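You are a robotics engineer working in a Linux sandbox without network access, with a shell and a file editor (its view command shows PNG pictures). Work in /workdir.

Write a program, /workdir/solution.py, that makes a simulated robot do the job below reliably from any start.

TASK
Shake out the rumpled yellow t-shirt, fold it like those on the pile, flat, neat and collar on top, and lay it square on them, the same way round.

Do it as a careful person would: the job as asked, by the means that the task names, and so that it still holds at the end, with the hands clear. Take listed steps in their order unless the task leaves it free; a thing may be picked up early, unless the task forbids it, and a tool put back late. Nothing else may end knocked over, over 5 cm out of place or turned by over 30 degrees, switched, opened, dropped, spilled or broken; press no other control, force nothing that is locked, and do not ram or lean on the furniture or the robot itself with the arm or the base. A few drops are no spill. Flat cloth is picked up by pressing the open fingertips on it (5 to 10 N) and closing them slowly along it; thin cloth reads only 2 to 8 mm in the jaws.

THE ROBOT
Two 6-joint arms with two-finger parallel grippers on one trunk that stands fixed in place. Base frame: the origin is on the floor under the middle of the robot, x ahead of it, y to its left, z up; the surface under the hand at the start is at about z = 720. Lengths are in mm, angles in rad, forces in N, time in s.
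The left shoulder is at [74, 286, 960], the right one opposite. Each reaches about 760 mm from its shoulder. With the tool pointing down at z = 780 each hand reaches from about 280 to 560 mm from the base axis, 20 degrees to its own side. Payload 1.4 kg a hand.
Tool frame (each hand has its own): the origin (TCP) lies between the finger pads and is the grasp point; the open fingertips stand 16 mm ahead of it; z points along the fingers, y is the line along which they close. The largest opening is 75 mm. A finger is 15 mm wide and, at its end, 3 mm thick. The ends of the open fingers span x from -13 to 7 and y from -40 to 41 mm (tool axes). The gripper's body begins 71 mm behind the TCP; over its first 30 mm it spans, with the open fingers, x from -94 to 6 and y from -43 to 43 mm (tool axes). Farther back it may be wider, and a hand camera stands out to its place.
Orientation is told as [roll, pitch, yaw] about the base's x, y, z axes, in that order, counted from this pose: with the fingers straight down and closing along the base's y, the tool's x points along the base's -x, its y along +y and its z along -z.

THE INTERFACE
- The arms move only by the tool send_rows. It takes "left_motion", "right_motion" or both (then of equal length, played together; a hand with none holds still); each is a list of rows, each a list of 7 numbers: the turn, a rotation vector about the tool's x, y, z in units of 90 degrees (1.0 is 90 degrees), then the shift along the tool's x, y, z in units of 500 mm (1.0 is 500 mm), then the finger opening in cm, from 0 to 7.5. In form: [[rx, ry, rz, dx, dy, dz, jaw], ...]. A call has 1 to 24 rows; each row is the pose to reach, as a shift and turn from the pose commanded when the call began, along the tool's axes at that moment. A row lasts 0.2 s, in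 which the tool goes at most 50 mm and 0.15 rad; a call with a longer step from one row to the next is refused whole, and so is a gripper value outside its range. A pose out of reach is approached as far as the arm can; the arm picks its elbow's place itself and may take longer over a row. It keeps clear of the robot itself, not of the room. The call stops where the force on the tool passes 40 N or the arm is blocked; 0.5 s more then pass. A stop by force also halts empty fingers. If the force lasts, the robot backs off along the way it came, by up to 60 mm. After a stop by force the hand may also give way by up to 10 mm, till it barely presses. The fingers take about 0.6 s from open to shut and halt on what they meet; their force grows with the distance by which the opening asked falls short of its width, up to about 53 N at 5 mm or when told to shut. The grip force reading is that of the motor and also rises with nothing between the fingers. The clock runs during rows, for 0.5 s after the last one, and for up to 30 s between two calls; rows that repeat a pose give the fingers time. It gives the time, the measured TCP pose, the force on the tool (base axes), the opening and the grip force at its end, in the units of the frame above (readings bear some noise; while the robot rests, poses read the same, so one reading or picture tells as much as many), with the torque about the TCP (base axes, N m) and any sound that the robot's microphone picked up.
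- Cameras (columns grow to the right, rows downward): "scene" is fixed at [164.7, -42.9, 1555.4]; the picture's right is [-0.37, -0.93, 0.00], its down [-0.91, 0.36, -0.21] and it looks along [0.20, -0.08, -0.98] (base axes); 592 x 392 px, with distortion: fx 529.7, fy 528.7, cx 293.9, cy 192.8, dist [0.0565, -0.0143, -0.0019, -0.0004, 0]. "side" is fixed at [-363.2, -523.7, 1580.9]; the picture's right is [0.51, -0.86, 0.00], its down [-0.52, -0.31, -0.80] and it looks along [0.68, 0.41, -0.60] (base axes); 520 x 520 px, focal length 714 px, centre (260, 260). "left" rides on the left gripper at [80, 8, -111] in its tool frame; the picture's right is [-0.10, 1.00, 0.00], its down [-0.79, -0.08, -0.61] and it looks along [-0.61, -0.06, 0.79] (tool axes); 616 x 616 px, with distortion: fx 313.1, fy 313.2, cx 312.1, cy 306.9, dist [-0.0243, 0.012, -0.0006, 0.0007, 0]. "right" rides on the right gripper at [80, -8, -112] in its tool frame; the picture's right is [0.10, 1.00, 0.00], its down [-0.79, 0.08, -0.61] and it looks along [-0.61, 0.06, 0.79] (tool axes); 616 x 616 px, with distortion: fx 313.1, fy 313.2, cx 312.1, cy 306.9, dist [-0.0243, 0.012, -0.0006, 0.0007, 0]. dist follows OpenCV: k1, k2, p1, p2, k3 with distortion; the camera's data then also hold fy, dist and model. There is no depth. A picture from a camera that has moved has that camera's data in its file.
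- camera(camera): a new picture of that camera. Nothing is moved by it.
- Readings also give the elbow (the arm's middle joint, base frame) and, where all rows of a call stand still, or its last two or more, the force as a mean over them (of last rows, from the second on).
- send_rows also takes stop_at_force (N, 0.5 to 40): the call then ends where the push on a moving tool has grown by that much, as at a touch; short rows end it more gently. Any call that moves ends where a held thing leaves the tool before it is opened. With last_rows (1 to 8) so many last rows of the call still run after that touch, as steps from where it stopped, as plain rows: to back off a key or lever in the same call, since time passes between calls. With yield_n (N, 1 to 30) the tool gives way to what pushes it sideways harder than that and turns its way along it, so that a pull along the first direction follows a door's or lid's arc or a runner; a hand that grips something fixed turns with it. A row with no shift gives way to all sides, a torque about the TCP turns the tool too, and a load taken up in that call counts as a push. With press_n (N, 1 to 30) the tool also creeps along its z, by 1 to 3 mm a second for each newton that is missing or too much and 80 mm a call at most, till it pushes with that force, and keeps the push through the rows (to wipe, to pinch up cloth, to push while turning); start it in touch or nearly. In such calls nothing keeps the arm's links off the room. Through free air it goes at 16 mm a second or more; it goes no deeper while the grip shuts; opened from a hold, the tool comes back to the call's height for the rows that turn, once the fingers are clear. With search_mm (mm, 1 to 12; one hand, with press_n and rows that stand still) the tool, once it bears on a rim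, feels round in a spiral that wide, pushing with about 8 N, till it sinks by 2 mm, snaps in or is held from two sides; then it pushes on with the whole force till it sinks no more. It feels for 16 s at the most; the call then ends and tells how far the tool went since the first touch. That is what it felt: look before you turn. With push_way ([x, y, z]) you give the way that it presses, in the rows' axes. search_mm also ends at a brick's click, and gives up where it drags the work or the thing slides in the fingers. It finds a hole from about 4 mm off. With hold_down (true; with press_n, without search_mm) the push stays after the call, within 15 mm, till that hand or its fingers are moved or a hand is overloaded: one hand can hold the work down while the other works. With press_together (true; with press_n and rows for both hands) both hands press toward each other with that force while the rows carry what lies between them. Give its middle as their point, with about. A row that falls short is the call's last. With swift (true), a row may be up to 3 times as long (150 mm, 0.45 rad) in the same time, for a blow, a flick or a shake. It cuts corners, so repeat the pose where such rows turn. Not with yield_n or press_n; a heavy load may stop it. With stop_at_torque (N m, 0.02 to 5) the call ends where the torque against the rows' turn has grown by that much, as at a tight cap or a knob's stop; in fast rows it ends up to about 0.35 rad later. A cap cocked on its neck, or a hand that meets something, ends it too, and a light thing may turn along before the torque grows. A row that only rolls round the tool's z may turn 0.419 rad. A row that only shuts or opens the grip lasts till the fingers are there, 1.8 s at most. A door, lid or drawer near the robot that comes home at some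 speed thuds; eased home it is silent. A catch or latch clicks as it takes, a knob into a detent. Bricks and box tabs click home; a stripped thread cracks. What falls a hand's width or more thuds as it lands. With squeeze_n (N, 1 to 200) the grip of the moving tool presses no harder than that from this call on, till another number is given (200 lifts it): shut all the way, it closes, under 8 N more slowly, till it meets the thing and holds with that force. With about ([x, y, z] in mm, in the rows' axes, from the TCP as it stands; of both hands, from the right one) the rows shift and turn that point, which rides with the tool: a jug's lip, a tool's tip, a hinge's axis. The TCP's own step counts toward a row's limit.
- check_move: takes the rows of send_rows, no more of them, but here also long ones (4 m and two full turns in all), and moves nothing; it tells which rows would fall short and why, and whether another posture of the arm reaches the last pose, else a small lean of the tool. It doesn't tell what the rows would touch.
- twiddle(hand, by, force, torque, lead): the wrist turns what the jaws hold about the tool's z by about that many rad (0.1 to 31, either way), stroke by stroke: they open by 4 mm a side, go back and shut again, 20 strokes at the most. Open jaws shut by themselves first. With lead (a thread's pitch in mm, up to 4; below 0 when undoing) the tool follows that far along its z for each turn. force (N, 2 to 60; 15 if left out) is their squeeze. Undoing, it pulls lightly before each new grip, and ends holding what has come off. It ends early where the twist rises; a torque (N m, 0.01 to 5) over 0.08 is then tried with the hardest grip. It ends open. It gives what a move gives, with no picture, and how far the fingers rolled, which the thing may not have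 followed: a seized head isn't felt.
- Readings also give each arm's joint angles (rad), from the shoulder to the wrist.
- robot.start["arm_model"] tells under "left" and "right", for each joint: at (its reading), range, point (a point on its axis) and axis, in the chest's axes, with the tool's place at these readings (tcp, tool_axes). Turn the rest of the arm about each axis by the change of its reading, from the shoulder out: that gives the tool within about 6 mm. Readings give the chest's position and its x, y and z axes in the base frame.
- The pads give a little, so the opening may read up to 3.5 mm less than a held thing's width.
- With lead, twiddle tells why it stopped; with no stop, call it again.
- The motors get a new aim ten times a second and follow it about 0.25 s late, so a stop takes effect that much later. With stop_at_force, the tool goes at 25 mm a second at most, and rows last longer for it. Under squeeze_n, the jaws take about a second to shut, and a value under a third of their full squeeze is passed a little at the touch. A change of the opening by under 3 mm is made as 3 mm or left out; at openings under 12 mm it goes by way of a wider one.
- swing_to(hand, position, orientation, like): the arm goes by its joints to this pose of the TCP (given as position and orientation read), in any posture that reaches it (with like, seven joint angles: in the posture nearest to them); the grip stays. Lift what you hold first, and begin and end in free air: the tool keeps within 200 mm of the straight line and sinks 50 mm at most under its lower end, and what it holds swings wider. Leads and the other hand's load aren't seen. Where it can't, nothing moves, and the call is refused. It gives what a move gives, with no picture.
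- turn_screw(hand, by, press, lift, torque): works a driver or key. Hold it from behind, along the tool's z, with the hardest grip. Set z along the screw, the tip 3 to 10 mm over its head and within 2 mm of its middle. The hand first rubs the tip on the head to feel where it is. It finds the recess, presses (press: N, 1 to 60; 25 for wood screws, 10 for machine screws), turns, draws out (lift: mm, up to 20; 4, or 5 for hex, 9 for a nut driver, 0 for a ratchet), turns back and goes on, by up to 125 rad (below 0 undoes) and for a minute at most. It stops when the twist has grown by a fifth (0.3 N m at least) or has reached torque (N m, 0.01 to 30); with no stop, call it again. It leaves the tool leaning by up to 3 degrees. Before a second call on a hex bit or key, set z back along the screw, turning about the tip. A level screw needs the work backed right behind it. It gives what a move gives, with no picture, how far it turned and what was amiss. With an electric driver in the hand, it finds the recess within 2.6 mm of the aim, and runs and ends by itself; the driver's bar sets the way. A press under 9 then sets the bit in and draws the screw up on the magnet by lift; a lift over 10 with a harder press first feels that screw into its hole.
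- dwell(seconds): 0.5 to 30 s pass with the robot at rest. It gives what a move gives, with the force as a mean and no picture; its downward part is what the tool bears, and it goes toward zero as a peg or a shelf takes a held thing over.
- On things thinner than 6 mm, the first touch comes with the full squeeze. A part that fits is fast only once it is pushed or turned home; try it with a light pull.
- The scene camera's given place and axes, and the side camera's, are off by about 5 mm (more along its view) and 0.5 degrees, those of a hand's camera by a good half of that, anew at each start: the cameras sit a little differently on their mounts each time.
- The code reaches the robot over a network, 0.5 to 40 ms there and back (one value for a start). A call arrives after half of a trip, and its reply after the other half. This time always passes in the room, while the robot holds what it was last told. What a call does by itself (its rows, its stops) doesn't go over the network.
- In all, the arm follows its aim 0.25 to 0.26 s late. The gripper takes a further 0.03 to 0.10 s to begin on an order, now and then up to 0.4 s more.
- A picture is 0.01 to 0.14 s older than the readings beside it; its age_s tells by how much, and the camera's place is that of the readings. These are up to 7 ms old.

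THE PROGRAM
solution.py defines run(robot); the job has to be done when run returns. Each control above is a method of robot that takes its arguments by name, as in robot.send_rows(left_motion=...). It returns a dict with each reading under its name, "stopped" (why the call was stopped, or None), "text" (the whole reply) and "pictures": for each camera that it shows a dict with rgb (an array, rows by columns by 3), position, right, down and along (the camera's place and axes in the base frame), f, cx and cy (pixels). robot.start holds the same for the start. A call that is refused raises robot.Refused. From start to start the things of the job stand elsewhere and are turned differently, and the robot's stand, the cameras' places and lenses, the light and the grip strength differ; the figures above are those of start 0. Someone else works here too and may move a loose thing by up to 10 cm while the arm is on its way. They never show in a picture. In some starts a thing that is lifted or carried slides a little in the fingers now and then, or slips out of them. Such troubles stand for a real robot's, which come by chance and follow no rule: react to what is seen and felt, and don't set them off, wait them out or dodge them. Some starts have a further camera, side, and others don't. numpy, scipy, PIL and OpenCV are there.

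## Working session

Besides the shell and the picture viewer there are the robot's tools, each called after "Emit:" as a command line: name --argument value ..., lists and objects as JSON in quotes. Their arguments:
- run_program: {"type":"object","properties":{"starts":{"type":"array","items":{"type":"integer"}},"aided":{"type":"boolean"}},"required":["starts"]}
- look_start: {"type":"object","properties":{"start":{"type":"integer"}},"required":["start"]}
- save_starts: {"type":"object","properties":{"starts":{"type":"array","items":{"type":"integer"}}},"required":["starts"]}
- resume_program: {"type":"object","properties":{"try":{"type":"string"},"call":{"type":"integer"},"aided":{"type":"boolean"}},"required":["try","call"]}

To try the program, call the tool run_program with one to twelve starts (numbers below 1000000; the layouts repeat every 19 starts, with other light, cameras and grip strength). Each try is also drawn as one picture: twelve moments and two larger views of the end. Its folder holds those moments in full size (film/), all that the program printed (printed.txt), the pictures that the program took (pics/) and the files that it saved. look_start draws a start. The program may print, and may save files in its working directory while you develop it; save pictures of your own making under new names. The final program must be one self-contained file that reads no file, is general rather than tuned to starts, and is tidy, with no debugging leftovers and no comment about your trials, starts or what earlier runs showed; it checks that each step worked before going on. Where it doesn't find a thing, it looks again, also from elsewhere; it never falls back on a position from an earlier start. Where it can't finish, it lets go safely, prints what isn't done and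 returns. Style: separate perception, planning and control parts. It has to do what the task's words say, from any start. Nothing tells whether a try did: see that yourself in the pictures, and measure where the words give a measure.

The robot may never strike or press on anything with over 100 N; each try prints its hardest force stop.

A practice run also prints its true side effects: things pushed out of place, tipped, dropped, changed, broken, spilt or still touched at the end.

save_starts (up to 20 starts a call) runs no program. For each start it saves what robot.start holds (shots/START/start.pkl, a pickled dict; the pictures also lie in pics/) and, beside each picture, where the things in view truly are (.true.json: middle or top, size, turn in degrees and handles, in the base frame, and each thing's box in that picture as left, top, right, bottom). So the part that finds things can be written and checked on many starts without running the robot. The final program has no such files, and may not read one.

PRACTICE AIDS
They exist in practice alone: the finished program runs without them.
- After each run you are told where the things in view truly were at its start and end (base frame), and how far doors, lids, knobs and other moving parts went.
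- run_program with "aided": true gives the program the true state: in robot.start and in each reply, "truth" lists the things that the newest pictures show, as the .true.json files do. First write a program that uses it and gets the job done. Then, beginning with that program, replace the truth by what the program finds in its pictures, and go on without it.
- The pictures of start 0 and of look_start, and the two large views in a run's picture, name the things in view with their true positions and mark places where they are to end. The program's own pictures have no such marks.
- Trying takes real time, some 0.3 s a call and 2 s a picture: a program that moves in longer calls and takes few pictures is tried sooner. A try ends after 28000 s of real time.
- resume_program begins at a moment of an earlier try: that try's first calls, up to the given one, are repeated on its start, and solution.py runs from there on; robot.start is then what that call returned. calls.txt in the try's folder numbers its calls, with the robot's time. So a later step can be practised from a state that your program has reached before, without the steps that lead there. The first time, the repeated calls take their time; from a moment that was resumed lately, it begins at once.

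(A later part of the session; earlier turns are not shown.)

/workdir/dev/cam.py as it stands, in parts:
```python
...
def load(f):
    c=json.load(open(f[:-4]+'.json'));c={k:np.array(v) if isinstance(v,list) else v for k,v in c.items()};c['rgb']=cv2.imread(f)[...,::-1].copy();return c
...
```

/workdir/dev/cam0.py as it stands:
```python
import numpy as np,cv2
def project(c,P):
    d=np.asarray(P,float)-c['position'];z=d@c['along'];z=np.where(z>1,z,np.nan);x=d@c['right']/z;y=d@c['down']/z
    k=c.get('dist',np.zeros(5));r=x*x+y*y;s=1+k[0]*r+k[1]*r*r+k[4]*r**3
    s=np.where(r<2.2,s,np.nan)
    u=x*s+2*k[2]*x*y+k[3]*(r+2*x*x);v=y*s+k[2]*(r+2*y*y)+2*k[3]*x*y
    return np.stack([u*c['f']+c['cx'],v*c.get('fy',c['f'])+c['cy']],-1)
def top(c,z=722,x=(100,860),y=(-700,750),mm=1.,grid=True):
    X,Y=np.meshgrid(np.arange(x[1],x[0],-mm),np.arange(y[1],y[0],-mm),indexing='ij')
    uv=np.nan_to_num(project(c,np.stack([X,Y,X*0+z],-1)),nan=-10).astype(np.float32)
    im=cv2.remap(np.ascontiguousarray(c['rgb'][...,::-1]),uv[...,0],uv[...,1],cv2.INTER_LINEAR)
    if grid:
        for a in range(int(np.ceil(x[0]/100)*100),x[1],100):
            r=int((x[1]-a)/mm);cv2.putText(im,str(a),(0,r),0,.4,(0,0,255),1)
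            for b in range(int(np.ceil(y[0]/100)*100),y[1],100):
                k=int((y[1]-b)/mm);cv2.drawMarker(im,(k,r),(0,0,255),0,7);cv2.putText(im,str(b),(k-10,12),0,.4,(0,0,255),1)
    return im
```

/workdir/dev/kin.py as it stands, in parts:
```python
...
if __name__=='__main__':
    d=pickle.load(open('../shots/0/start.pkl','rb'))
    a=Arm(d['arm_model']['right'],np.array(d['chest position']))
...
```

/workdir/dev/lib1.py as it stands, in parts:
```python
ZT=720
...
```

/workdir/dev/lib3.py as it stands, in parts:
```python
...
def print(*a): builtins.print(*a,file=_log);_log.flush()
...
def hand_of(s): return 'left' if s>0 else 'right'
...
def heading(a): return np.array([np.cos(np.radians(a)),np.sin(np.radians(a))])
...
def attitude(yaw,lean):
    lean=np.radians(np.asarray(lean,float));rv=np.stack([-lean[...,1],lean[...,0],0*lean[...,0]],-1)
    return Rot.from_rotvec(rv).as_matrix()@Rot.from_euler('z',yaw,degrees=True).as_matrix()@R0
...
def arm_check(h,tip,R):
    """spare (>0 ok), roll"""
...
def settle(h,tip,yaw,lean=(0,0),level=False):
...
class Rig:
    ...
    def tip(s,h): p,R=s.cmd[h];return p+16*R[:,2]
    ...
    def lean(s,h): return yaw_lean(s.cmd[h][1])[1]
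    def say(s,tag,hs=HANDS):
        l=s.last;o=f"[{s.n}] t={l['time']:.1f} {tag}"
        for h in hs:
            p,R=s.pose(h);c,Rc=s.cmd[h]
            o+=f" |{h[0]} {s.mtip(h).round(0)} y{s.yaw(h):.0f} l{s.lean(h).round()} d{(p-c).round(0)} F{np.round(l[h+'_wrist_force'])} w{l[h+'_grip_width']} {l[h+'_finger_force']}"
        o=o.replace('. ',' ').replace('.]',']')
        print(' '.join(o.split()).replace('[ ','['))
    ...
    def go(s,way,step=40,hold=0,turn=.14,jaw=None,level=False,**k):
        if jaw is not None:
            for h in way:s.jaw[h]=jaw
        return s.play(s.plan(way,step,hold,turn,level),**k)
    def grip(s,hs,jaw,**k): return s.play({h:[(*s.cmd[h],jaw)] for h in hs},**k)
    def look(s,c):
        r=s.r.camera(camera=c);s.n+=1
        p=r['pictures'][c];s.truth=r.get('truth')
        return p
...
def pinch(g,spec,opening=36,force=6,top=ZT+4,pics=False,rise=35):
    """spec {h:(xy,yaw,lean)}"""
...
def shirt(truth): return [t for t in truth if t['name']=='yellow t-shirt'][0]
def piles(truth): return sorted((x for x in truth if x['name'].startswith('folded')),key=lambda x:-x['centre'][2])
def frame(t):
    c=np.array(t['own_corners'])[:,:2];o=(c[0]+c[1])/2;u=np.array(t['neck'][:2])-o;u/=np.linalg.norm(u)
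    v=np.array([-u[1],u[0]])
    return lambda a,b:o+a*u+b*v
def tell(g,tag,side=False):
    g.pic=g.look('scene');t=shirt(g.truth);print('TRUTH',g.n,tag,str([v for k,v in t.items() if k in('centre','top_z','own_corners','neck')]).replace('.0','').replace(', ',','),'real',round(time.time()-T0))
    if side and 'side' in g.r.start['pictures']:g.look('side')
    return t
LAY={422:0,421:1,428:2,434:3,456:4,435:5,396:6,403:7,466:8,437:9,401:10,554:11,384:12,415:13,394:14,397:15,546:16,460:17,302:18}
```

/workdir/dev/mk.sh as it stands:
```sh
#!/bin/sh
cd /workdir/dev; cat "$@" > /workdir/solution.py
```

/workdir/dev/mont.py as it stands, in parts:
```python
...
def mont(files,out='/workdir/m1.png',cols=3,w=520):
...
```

View /workdir/m1.png

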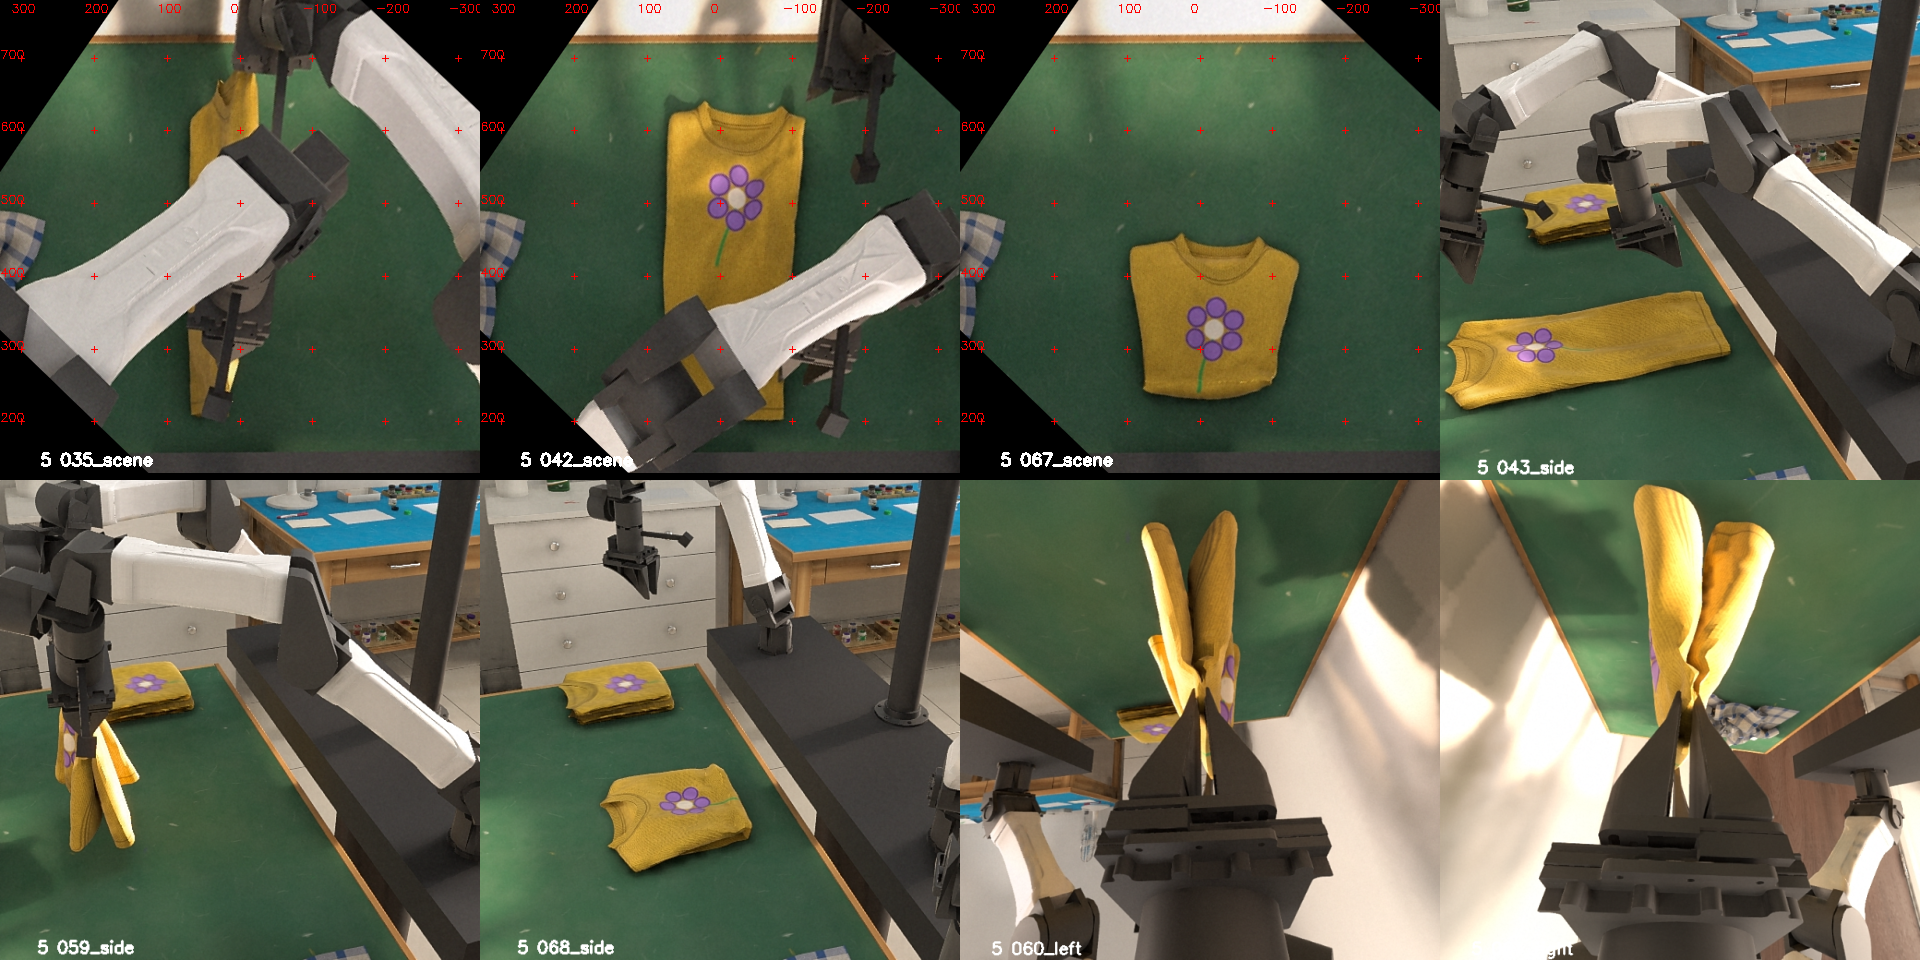

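```bash
cd /workdir; head -12 runs/013_start10/log.txt | cut -c1-230; grep -h '!' runs/013_*/log.txt | cut -c1-200 | head -20; cat dev/e7.py | head -30; for s in 0 1 2 3 4 5 7 8 9 13 17; do echo $s $(grep -h 'shut' runs/013_start$s/log.txt | sed 's/.* w//' | cut -d' ' -f1); done
```

```text
{'d': 65, 'lean': 28, 'op': 70, 'force': 14, 'path': 'min', 'vs': 78, 'dd': 0, 'dl': 0}
[4] t=7.0 press |l [254 -77 726] y4 l[7 0] d[2 -0 2] F[-1 1 6] w49.8 0.1
[5] t=12.5 shut |l [253 -80 724] y4 l[7 0] d[1 -4 -0] F[-0 -0 5] w0.0 31.5
[11] t=21.3 press |r [579 -37 725] y4 l[-22 -1] d[4 5 1] F[-4 -2 6] w50.1 0.0
[12] t=26.8 shut |r [584 -37 725] y4 l[-22 -1] d[9 5 0] F[-1 -0 6] w3.2 15.1
[13] t=27.9 up |l [252 -75 736] y4 l[8 30] d[1 2 -0] F[-0 -1 -0] w0.0 30.8 |r [578 -40 727] y4 l[-22 -1] d[4 2 -2] F[2 2 0] w3.2 15.2
[14] t=32.1 top |l [282 107 967] y0 l[-0 30] d[0 2 2] F[1 -0 1] w0.0 32.0 |r [604 102 958] y-0 l[-50 -23] d[-2 -3 -6] F[-2 -2 -1] w3.2 15.0
[15] t=35.1 laid |l [280 -79 743] y0 l[-0 30] d[-1 2 3] F[-1 2 1] w0.0 31.1 |r [608 -78 739] y-0 l[-24 -3] d[2 3 -1] F[2 1 1] w3.2 14.7
TRUTH 22 A [[509,54,730],774,[[256,135,722],[451,-128,722],[645,58,721],[604,238,722]],[643,-16,723]] real 420
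[25] t=51.1 press |r [274 73 724] y-0 l[-0 -0] d[-2 4 -0] F[-2 -2 7] w50.1 0.0
[26] t=52.3 shut |r [279 83 724] y-0 l[-0 -0] d[2 13 -0] F[0 0 6] w1.4 60.5
[31] t=60.0 press |l [640 48 748] y-0 l[-34 0] d[8 -4 24] F[-4 2 6] w49.9 0.0
   ! 49 stopped in row 1 (left hand): the force on the tool passed its limit at 40 N (the readings are from after the stop); the commanded pose is now the measured one
   ! 4 right : row 2 (row 2:  the robot's body; short by 0.0 mm and 0.0 rad)
   ! 5 right : row 1 (row 1:  the robot's body; short by 1.0 mm and 0.0 rad)
   ! 51 stopped in row 1 (right hand): the force on the tool passed its limit at 40 N (the readings are from after the stop); the commanded pose is now the measured one
   ! 50 stopped in row 3 (right hand): the held thing left the tool; the commanded pose is now the measured one

def probe(g,tag,spec):
    rows={}
    for h,(tip,yaw,lean) in spec.items():
        tip=np.array(tip,float);l=settle(h,tip,yaw,lean);tag+=f' {h[0]}{l.round()}'
        up=tip+[0,SIGN[h]*60,80]
        rows[h+'_motion']=g.rows(h,[(*tool(h,up,yaw,settle(h,up,yaw,l)),40),(*tool(h,tip,yaw,l),40)])
    try: print(tag,g.r.check_move(**rows)['text'][:330].replace('\n',' | '))
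    except Exception as e: print(tag,'EXC',e)
def run(robot):
    g=Rig(robot);park(g);g.look('scene')
    P=piles(g.truth+robot.start['truth']);px,py,_=P[0]['centre']
    if LAY[int(shirt(robot.start['truth'])['centre'][0])]==9:
        for x,z in ((430,730),(260,775),(560,850),(500,1000)):
          for y in (0,-150,-220,-290,-340):
            for d,l in ((70,28),(60,28),(70,15)):
                if y!=0 and (d,l)!=(70,28):continue
                probe(g,f'{x} {y} {z} d{d}',{'left':((x,y+d,z),-90,(0,l)),'right':((x,y-d,z),90,(0,-l))})
        for y in (-92,-140,-190):
            for l in (0,30):probe(g,f'lid {y}',{'left':((260,y,730),0,(0,l)),'right':((610,y,730),0,(0,0))})
    def pt(tag):
        g.look('right');print(tag,[(p['centre'],p['yaw']) for p in piles(g.truth)])
    h='right'
    def push(start,d,dist,yaw,z=728):
        start=np.array(start,float);d=np.array(d,float)
        g.go({h:[(np.r_[g.tip(h)[:2],830],None),(np.r_[start,830],yaw)]},jaw=75,step=48)
        g.go({h:[(np.r_[start,z],yaw)]},step=30);g.say('down',[h])
        g.go({h:[(np.r_[start+d*dist,z],yaw)]},step=15);g.say('pushed',[h]);pt('pile')
        g.go({h:[(np.r_[start+d*(dist-15),z],yaw),(np.r_[start+d*(dist-15),830],yaw)]},step=30)
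    push((px,py-95-7-20),(0,1),20+80,-90)
0 4.6 2.9 3.6 3.4 6.3 0.0
1 3.7 3.2 3.9 3.7 4.4 5.8
2 3.1 3.4 4.3 3.4 3.4 0.0
3 3.6 3.8 3.2 2.8 0.0 6.8
4 4.1 3.6 3.7 4.2 7.2 0.0
5 3.5 3.8 3.0 3.7 3.4 2.2
7 3.8 3.8 3.2 3.2 7.0 4.2
8 3.7 3.5 2.9 3.7 5.1 0.0
9 4.2 4.1 4.1 3.7 6.6 0.0
13 3.4 4.7 4.3 2.5 4.0 6.8
17 3.9 4.2 4.4 2.6 0.0 4.7
```

```bash
cd /workdir/dev; cat cam.py | tail -12; cat mont.py; ls ../shots | tr '\n' ' '; cat > tm.py <<'EOF'
import sys,glob,pickle
from cam import *
from mont import mont
def yellow(rgb):
    f=cv2.GaussianBlur(rgb.astype(np.float32),(0,0),.8);r,g,b=f[...,0],f[...,1],f[...,2]
    return (r>.93*g)&(g>.55*r)&((g-b>.36*g+6)|((g>240)&(g-b>22)))
ims=[]
for d in sorted(glob.glob('/workdir/shots/*'),key=lambda s:int(s.split('/')[-1]))[:24]:
    c=pickle.load(open(d+'/start.pkl','rb'))['pictures']['scene']
    im=c['rgb'][...,::-1].copy();m=yellow(c['rgb']).astype(np.uint8)
    cs,_=cv2.findContours(m,cv2.RETR_LIST,cv2.CHAIN_APPROX_NONE);cv2.drawContours(im,cs,-1,(0,0,255),1)
    cv2.putText(im,d.split('/')[-1],(5,20),0,.7,(255,255,255),2);ims.append(im)
mont(ims,cols=5,w=390)
EOF
python3 tm.py
```

```text
    uv=np.nan_to_num(project(c,np.stack([X,Y,X*0+z],-1)),nan=-10).astype(np.float32)
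    im=cv2.remap(np.ascontiguousarray(c['rgb'][...,::-1]),uv[...,0],uv[...,1],cv2.INTER_LINEAR)
    if grid:
        for a in range(int(np.ceil(x[0]/100)*100),x[1],100):
            r=int((x[1]-a)/mm);cv2.putText(im,str(a),(0,r),0,.4,(0,0,255),1)
            for b in range(int(np.ceil(y[0]/100)*100),y[1],100):
                k=int((y[1]-b)/mm);cv2.drawMarker(im,(k,r),(0,0,255),0,7);cv2.putText(im,str(b),(k-10,12),0,.4,(0,0,255),1)
    return im
import json,glob
def load(f):
    c=json.load(open(f[:-4]+'.json'));c={k:np.array(v) if isinstance(v,list) else v for k,v in c.items()};c['rgb']=cv2.imread(f)[...,::-1].copy();return c
def pics(run,kind='scene'): return sorted(glob.glob(f'/workdir/runs/{run}/pics/*{kind}.png'))
import sys,cv2,numpy as np,glob
def mont(files,out='/workdir/m1.png',cols=3,w=520):
    ims=[]
    for f in files:
        i=cv2.imread(f) if isinstance(f,str) else f
        i=cv2.resize(i,(w,int(round(w*i.shape[0]/i.shape[1]))),interpolation=cv2.INTER_AREA)
        if isinstance(f,str):cv2.putText(i,f.split('/')[-1][:-4],(5,16),0,.55,(0,0,255),2)
        ims.append(i)
    rows=[]
    for r in range(0,len(ims),cols):
        g=ims[r:r+cols];H=max(i.shape[0] for i in g);row=np.zeros((H,w*cols,3),np.uint8)
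        for k,i in enumerate(g):row[:i.shape[0],k*w:(k+1)*w]=i
        rows.append(row)
    cv2.imwrite(out,np.vstack(rows))
if __name__=='__main__':
    d=sys.argv[1];cols=int(sys.argv[2]);w=int(sys.argv[3]);fs=[]
    for p in sys.argv[4:]: fs+=sorted(glob.glob(f'/workdir/runs/{d}*/pics/{p}*.png'))
    mont(fs,cols=cols,w=w)
0 1 10 1000 1001 1002 11 12 123456 13 14 15 16 17 18 19 2 20 21 3 37 4 5 50000 50001 56 6 7 75 8 9 94 999999 
```

View /workdir/m1.png

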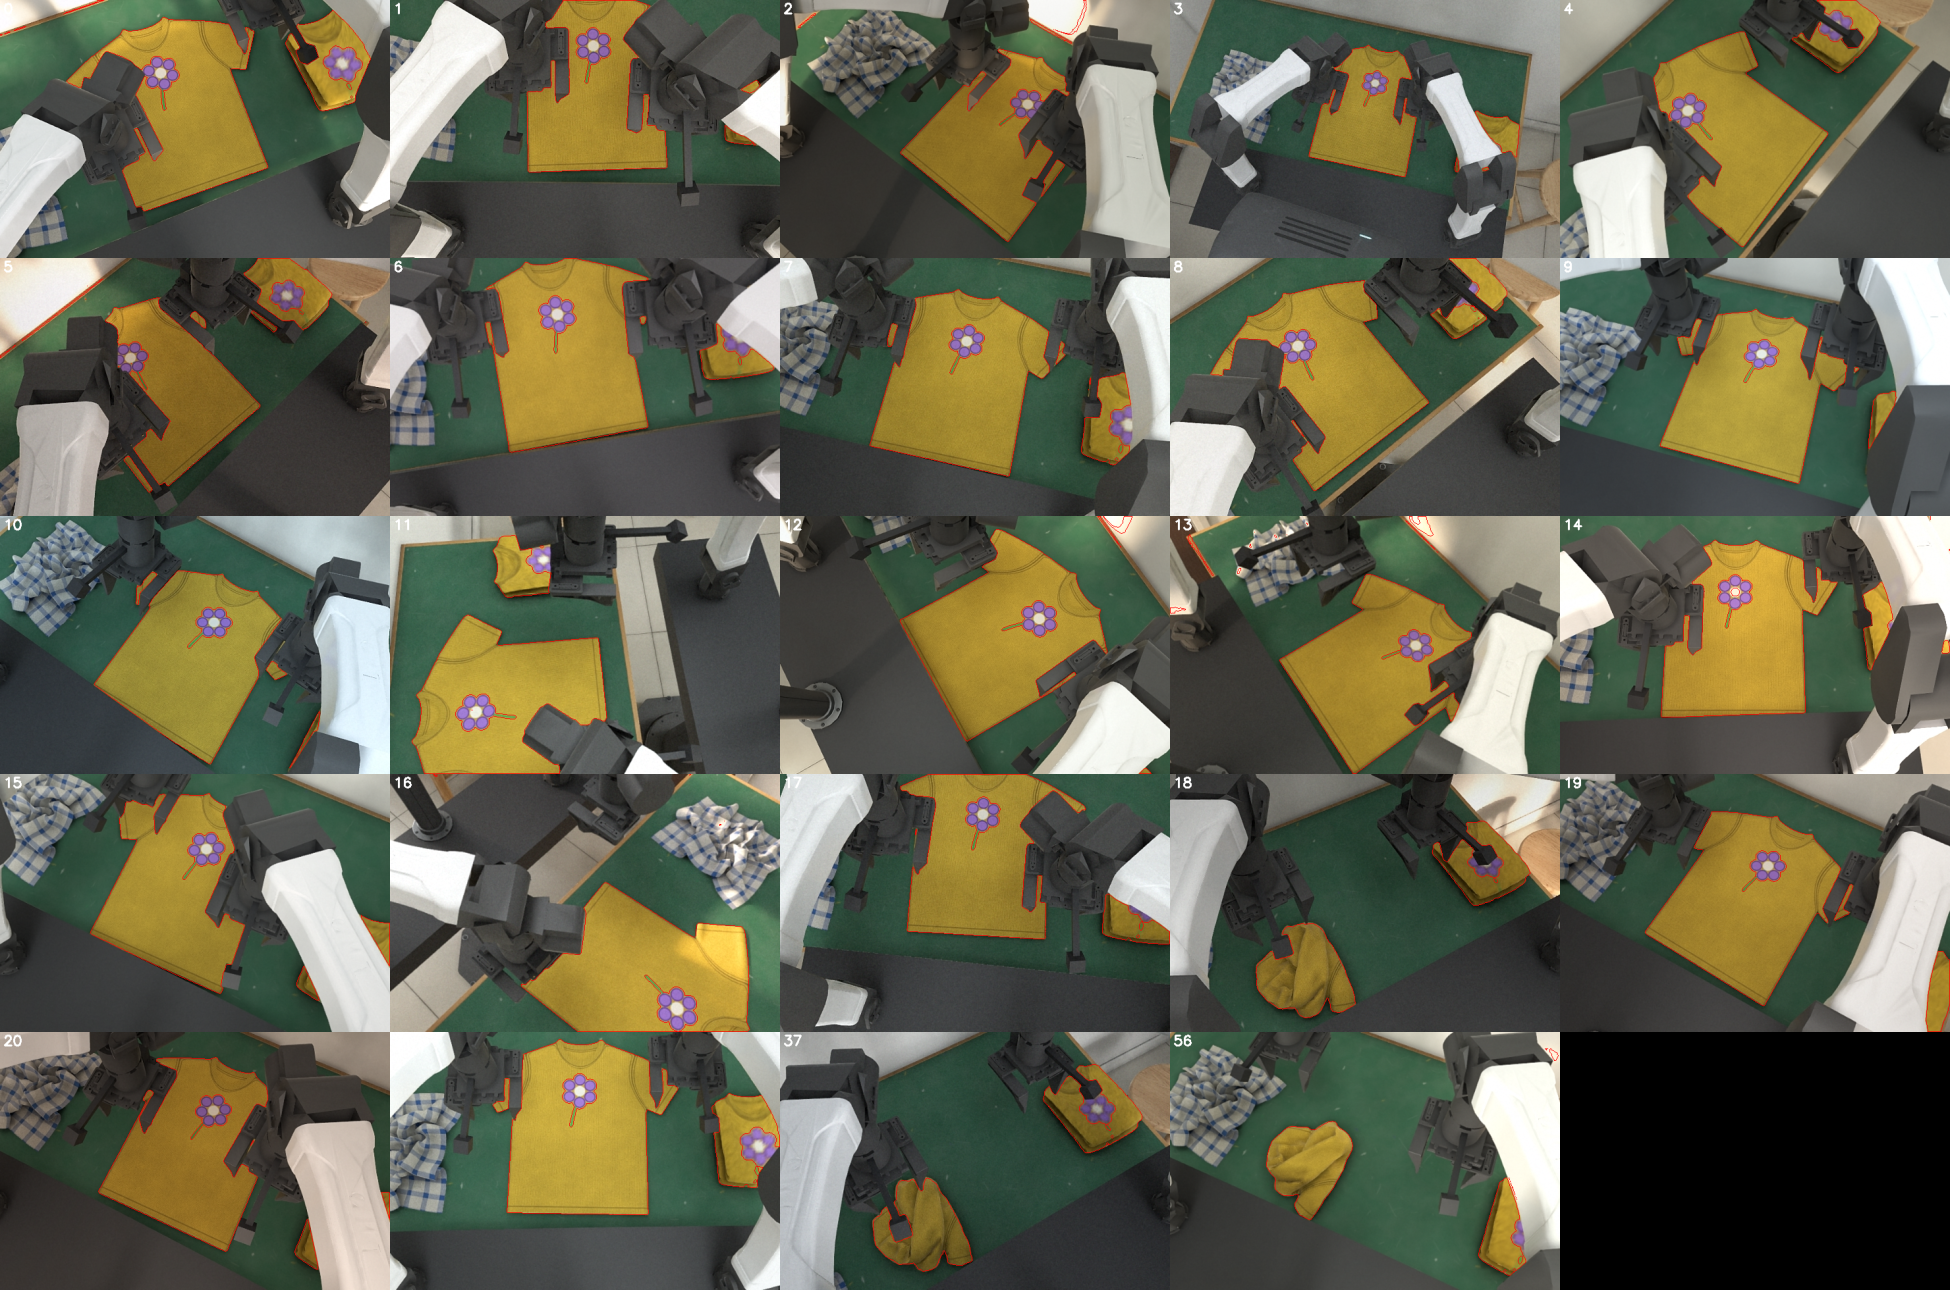

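```bash
cd /workdir/dev; cat > u4.py <<'EOF'

def yellow(rgb):
    f=cv2.GaussianBlur(rgb.astype(np.float32),(0,0),.8);r,g,b=f[...,0],f[...,1],f[...,2]
    return (r>.93*g)&(g>.55*r)&((g-b>.36*g+6)|((g>240)&(g-b>22)))
def blob(c,near,z):
    m=yellow(top(c,z=z,x=(130,830),y=(-620,450),grid=False)[...,::-1]).astype(np.uint8)
    n,l=cv2.connectedComponents(cv2.morphologyEx(m,cv2.MORPH_OPEN,np.ones((5,5))))
    r,q=np.nonzero(l);i=np.argmin(np.hypot(830-r-near[0],450-q-near[1]));r,q=np.nonzero(l==l[r[i],q[i]])
    return np.c_[830-r,450-q]
def widths(P,tag):
    x0,x1=P[:,0].min(),P[:,0].max();o=[]
    for x in np.linspace(x0+20,x1-42,6).round():
        y=P[P[:,0]==x,1];o.append(f'{y.max()-y.min()}@{(y.max()+y.min())//2}')
    print('W',tag,x0,x1,' '.join(o))
def frame2(p,uv,q,uvq):
    a=np.arctan2(*(np.array(q)-p)[::-1])-np.arctan2(*(np.array(uvq)-uv)[::-1]);u=np.array([np.cos(a),np.sin(a)]);v=np.array([-u[1],u[0]])
    o=(np.array(p)-uv[0]*u-uv[1]*v+np.array(q)-uvq[0]*u-uvq[1]*v)/2
    return lambda a,b:o+a*u+b*v
def take(g,h,xy,yaw,lean,op,force=10,top=ZT+4,rise=25):
    for k in range(3):
        pinch(g,{h:(np.array(xy)+[6*k,0],yaw,lean)},op,force+2*k,top,rise=rise)
        if g.last[h+'_grip_width']>1.2:return True
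        print('EMPTY');g.look(h)
def away(h): return ([330,SIGN[h]*420,880],SIGN[h]*20)
def lid(g,F,s,path,vh=92,vs=92,yf=None,op=50):
    far,near=hand_of(s),hand_of(-s);uh=max(45,252-F(0,s*92)[0])
    v=(F(0,1)-F(0,0))*s;yaw=np.degrees(np.arctan2(*(F(1,0)-F(0,0))[::-1]))
    take(g,near,F(uh,s*vh),yaw,(0,0),op)
    p=g.tip(near);off=np.array([0,-s*30.])
    g.go({near:[([p[0],p[1],ZT+16],yaw,off)]},step=30)
    take(g,far,F(400,s*vs),yaw,(0,0),op)
    g.say('up')
    p={h:g.tip(h)[:2] for h in HANDS};l={far:g.lean(far),near:off};q=dict(p);y2=yaw;v2=v
    if yf is not None:
        D=np.linalg.norm(p[far]-p[near]);y2=0;v2=np.array([0,s*1.])
        q={near:np.array([205+uh,yf+s*(vh-92)]),far:np.array([205+uh+D,yf+s*(vs-92)])}
    def way(pp): return {h:[(np.r_[p[h]+(q[h]-p[h])*f+a*v2,ZT+z],yaw+(y2-yaw)*f,l[h]) for a,z,f in pp] for h in HANDS}
    g.go(way(path[0]),step=40,hold=1);g.say('top')
    g.go(way(path[1]),step=30);g.say('laid')
    for h in (far,near):
        g.go({h:[(g.tip(h)+np.r_[v2*4,-3],None,(g.lean(h)[0],s*12))]})
        g.grip([h],30)
        g.go({h:[(g.tip(h)+np.r_[v2*14,10],None,g.lean(h)),(g.tip(h)+np.r_[v2*18,70],None,g.lean(h)),away(h)]},step=48)
def push(g,start,d,dist,yaw,z=728,h='right'):
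    start=np.array(start,float);d=np.array(d,float)
    g.go({h:[(np.r_[start,830],yaw),(np.r_[start,z],yaw)]},jaw=75,step=45)
    g.go({h:[(np.r_[start+d*dist,z],yaw)]},step=22);g.say('pushed',[h])
    g.go({h:[(np.r_[start+d*(dist-15),z],yaw),(np.r_[start+d*(dist-15),830],yaw)]},step=45)
EOF
cat > e10.py <<'EOF'
def run(robot):
    g=Rig(robot);t=shirt(robot.start['truth']);F=frame(t);cy=t['centre'][1];L=LAY[int(t['centre'][0])]
    V=dict(A='part',C='pile',Z=150,vh=92,vs=92,d=62,re='x')
    V.update({0:dict(),1:dict(Z=185),2:dict(Z=125,vh=84),3:dict(A='shake',Z=165,vh=84,vs=88),4:dict(C='lid',Z=140),5:dict(C='lid',Z=140,re='y'),
      9:dict(C='lid',Z=175,re='y',A='shake'),10:dict(A='sh',Z=150,d=75),13:dict(A='shake',Z=150,d=75),7:dict(A='sh',C='lid',Z=110),8:dict(C='hang',vh=82,vs=80),17:dict(Z=230,vh=84,vs=82)}[L]);print(V)
    g.go({h:[([330,SIGN[h]*420,900],SIGN[h]*20)] for h in HANDS},step=48)
    if V['A']=='sh':
        yaw=np.degrees(np.arctan2(*(F(1,0)-F(0,0))[::-1]))
        for h in HANDS:take(g,h,F(385,SIGN[h]*135),yaw,(0,0),44)
        D=np.linalg.norm(g.tip('left')-g.tip('right'))/2
        def way(pp): return {h:[(np.r_[x,SIGN[h]*D,ZT+z],0) for x,z in pp] for h in HANDS}
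        g.go(way([(520,160),(400,330),(330,420),(370,430),(320,420),(370,430),(300,420)]),step=48,hold=1);tell(g,'sh',1)
        g.go(way([(290,400),(330,330),(565,45),(590,18)]),step=35);g.grip(HANDS,30)
        g.go({h:[(g.tip(h)+[10,0,70],None,g.lean(h)),away(h)] for h in HANDS},step=48)
        t=tell(g,'shaken');F=frame(t)
    yA=F(220,92)[1];yf=170;k=yA-yf
    if V['A']=='shake': path=([(-30,100,0),(-120-k*.0,210,0),(-290,275,1),(-250,285,1),(-295,270,1),(-250,285,1),(-295,275,1)],[(-270,240,1),(-60,45,1),(-4,20,1)])
    else:
        a=min(-150+k,-215)
        path=([(-30,100,0),(-110,195,0),(a,205,1)],[(a+20,170,1),(-34,35,1),(-4,20,1)])
    lid(g,F,1,path,V['vh'],V['vs'],yf)
    t=tell(g,'A');c=np.array(t['own_corners'])[:,:2];widths(blob(g.pic,t['centre'],726),'A')
    F=frame2(c[1],(0,-166.5),t['neck'][:2],(436,0))
    lid(g,F,-1,([(-25,80,0),(-80,140,0),(-115,163,0)],[(-60,60,0),(-7,20,0)]),V['vh'],V['vs'])
    t=tell(g,'B',1);P=blob(g.pic,t['centre'],728);nk=np.array(t['neck'][:2]);widths(P,'B')
    (cx,cy),(w,l),a=cv2.minAreaRect(P.astype(np.float32));print('rect',np.round([cx,cy,w,l,a]))
    a=(a+45)%90-45;u=heading(a);v=heading(a+90);c=nk-218*u;d=V['d'];Z=V['Z']
    Q=P[np.abs((P-c)@u)<25];e=(Q-c)@v;c=c+v*(e.max()+e.min())/2
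    if V['C']=='pile':
        g.look('right');pl=piles(g.truth+robot.start['truth'])[0];px,py,_=pl['centre'];yp=P[:,1].min()-95-22
        push(g,(px,py-95-7-20),(0,1),20+yp-py,-90)
        g.go({'right':[([330,-380,880],60)]},step=48)
        tell(g,'pile');pl=piles(g.truth)[0];px,py,_=pl['centre'];print('pile',pl['centre'],pl['yaw'])
    for h in HANDS:take(g,h,c+SIGN[h]*d*v,a-SIGN[h]*90,SIGN[h]*28*v,55,10,ZT+8,20)
    g.say('up');d=np.linalg.norm(g.tip('left')-g.tip('right'))/2;x,y=c
    def way(pp): return {h:[(np.r_[x,y+SIGN[h]*d,ZT+z],-SIGN[h]*90,(0,SIGN[h]*28)) for x,y,z in pp] for h in HANDS}
    if V['C']=='pile':
        g.go(way([(x+40,y,Z*.6),(x+110,y,Z),(580,y,Z)]),step=30);tell(g,'far',1);g.look('left')
        g.go(way([(580,py,Z)]),step=30);g.say('side');tell(g,'side',1);g.look('left')
        g.go(way([(520,py,Z),(px+20,py,115)]),step=25);g.look('left')
        g.go(way([(px-70,py,78),(px-88,py,70)]),step=25)
    elif V['C']=='lid':
        g.go(way([(x+30,y,Z*.6),(x+90,y,Z),(x+150,y,Z)]),step=30);tell(g,'far',1);g.look('left')
        g.go(way([(x+80,y,Z*.9),(x-110,y,45),(x-145,y,28)]),step=25)
    else:
        g.go(way([(x,y,130),(x+30,y,225),(x+90,y,225)]),step=30);tell(g,'far',1);g.look('left')
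        g.go(way([(x+70,y,180),(x-115,y,45),(x-145,y,28)]),step=25)
    g.say('laid');g.grip(HANDS,30)
    g.go({h:[(g.tip(h)+[-14,0,10],None,g.lean(h)),(g.tip(h)+[-16,SIGN[h]*20,90],None,g.lean(h)),away(h)] for h in HANDS},step=45)
    t=tell(g,'C',1);P=blob(g.pic,t['centre'],t['top_z']-20);widths(P,'C');print([(p['centre'],p['yaw']) for p in piles(g.truth)])
    if V['C']=='lid':
        xs=t['neck'][0]-5;Q=P[np.abs(P[:,0]-xs+45)<6,1];y=(Q.max()+Q.min())/2;w=(Q.max()-Q.min())/2
        for h in HANDS:
            if V['re']=='x':take(g,h,(xs-27,y+SIGN[h]*(w-24)),-SIGN[h]*90,(0,SIGN[h]*20),70,12,ZT+14)
            else:take(g,h,(xs-42,y+SIGN[h]*(w-22)),0,(0,0),64,12,ZT+14)
        p={h:g.tip(h) for h in HANDS};l={h:g.lean(h) for h in HANDS}
        def way(pp): return {h:[(np.r_[x,p[h][1],ZT+z],None,l[h]) for x,z in pp] for h in HANDS}
        g.go(way([(xs-60,110),(330,230),(290,230)]),step=35,hold=1);tell(g,'carry',1);g.look('left')
        g.go(way([(310,185),(455,45),(480,24)]),step=25);g.grip(HANDS,30)
        g.go({h:[(g.tip(h)+[14,0,10],None,g.lean(h)),(g.tip(h)+[16,SIGN[h]*20,90],None,g.lean(h)),away(h)] for h in HANDS},step=45)
        t=tell(g,'end',1);widths(blob(g.pic,t['centre'],t['top_z']-20),'end')
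EOF
./mk.sh lib3.py cam0.py u4.py e10.py; cat > t1.py <<'EOF'
import os;os.chdir('/tmp')
exec(open('/workdir/dev/lib3.py').read());print=builtins.print
for y in (140,16,-75,-160,-200):
  for x,z in ((580,870),(580,950),(600,870)):
    l=settle('left',np.array([x,y,z],float),-90,(0,28));R=attitude(-90,l);print(x,y,z,l,np.round(arm_check('left',np.array([x,y,z],float),R),2))
for x,y,z in ((605,-125,995),(605,-45,925),(290,135,1140),(370,135,1150)):
    l=settle('left',np.array([x,y,z],float),0,(-20,0));R=attitude(0,l);print(x,y,z,l,np.round(arm_check('left',np.array([x,y,z],float),R),2))
EOF
python3 t1.py
```

```text
580 140 870 [-6. 28.] [2.26 1.3 ]
580 140 950 [-12.  32.] [1.88 1.27]
600 140 870 [-10.  28.] [1.34 1.28]
580 16 870 [-12.  32.] [3.53 1.04]
580 16 950 [-16.  38.] [3.44 1.01]
600 16 870 [-14.  36.] [2.04 1.04]
580 -75 870 [-18.  38.] [2.1  0.87]
580 -75 950 [-22.  42.] [0.93 0.85]
600 -75 870 [-20.  42.] [2.34 0.87]
580 -160 870 [-22.  50.] [0.43 0.72]
580 -160 950 [-26.  54.] [2.54 0.69]
600 -160 870 [-26.  52.] [0.82 0.72]
580 -200 870 [-26.  56.] [1.35 0.65]
580 -200 950 [-32.  58.] [4.79 0.65]
600 -200 870 [-32.  56.] [0.26 0.67]
605 -125 995 [-58.  22.] [ 0.28 -0.53]
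605 -45 925 [-42.  16.] [ 1.74 -0.51]
290 135 1140 [-32.  10.] [ 4.52 -0.6 ]
370 135 1150 [-32.  10.] [ 0.38 -0.46]
```

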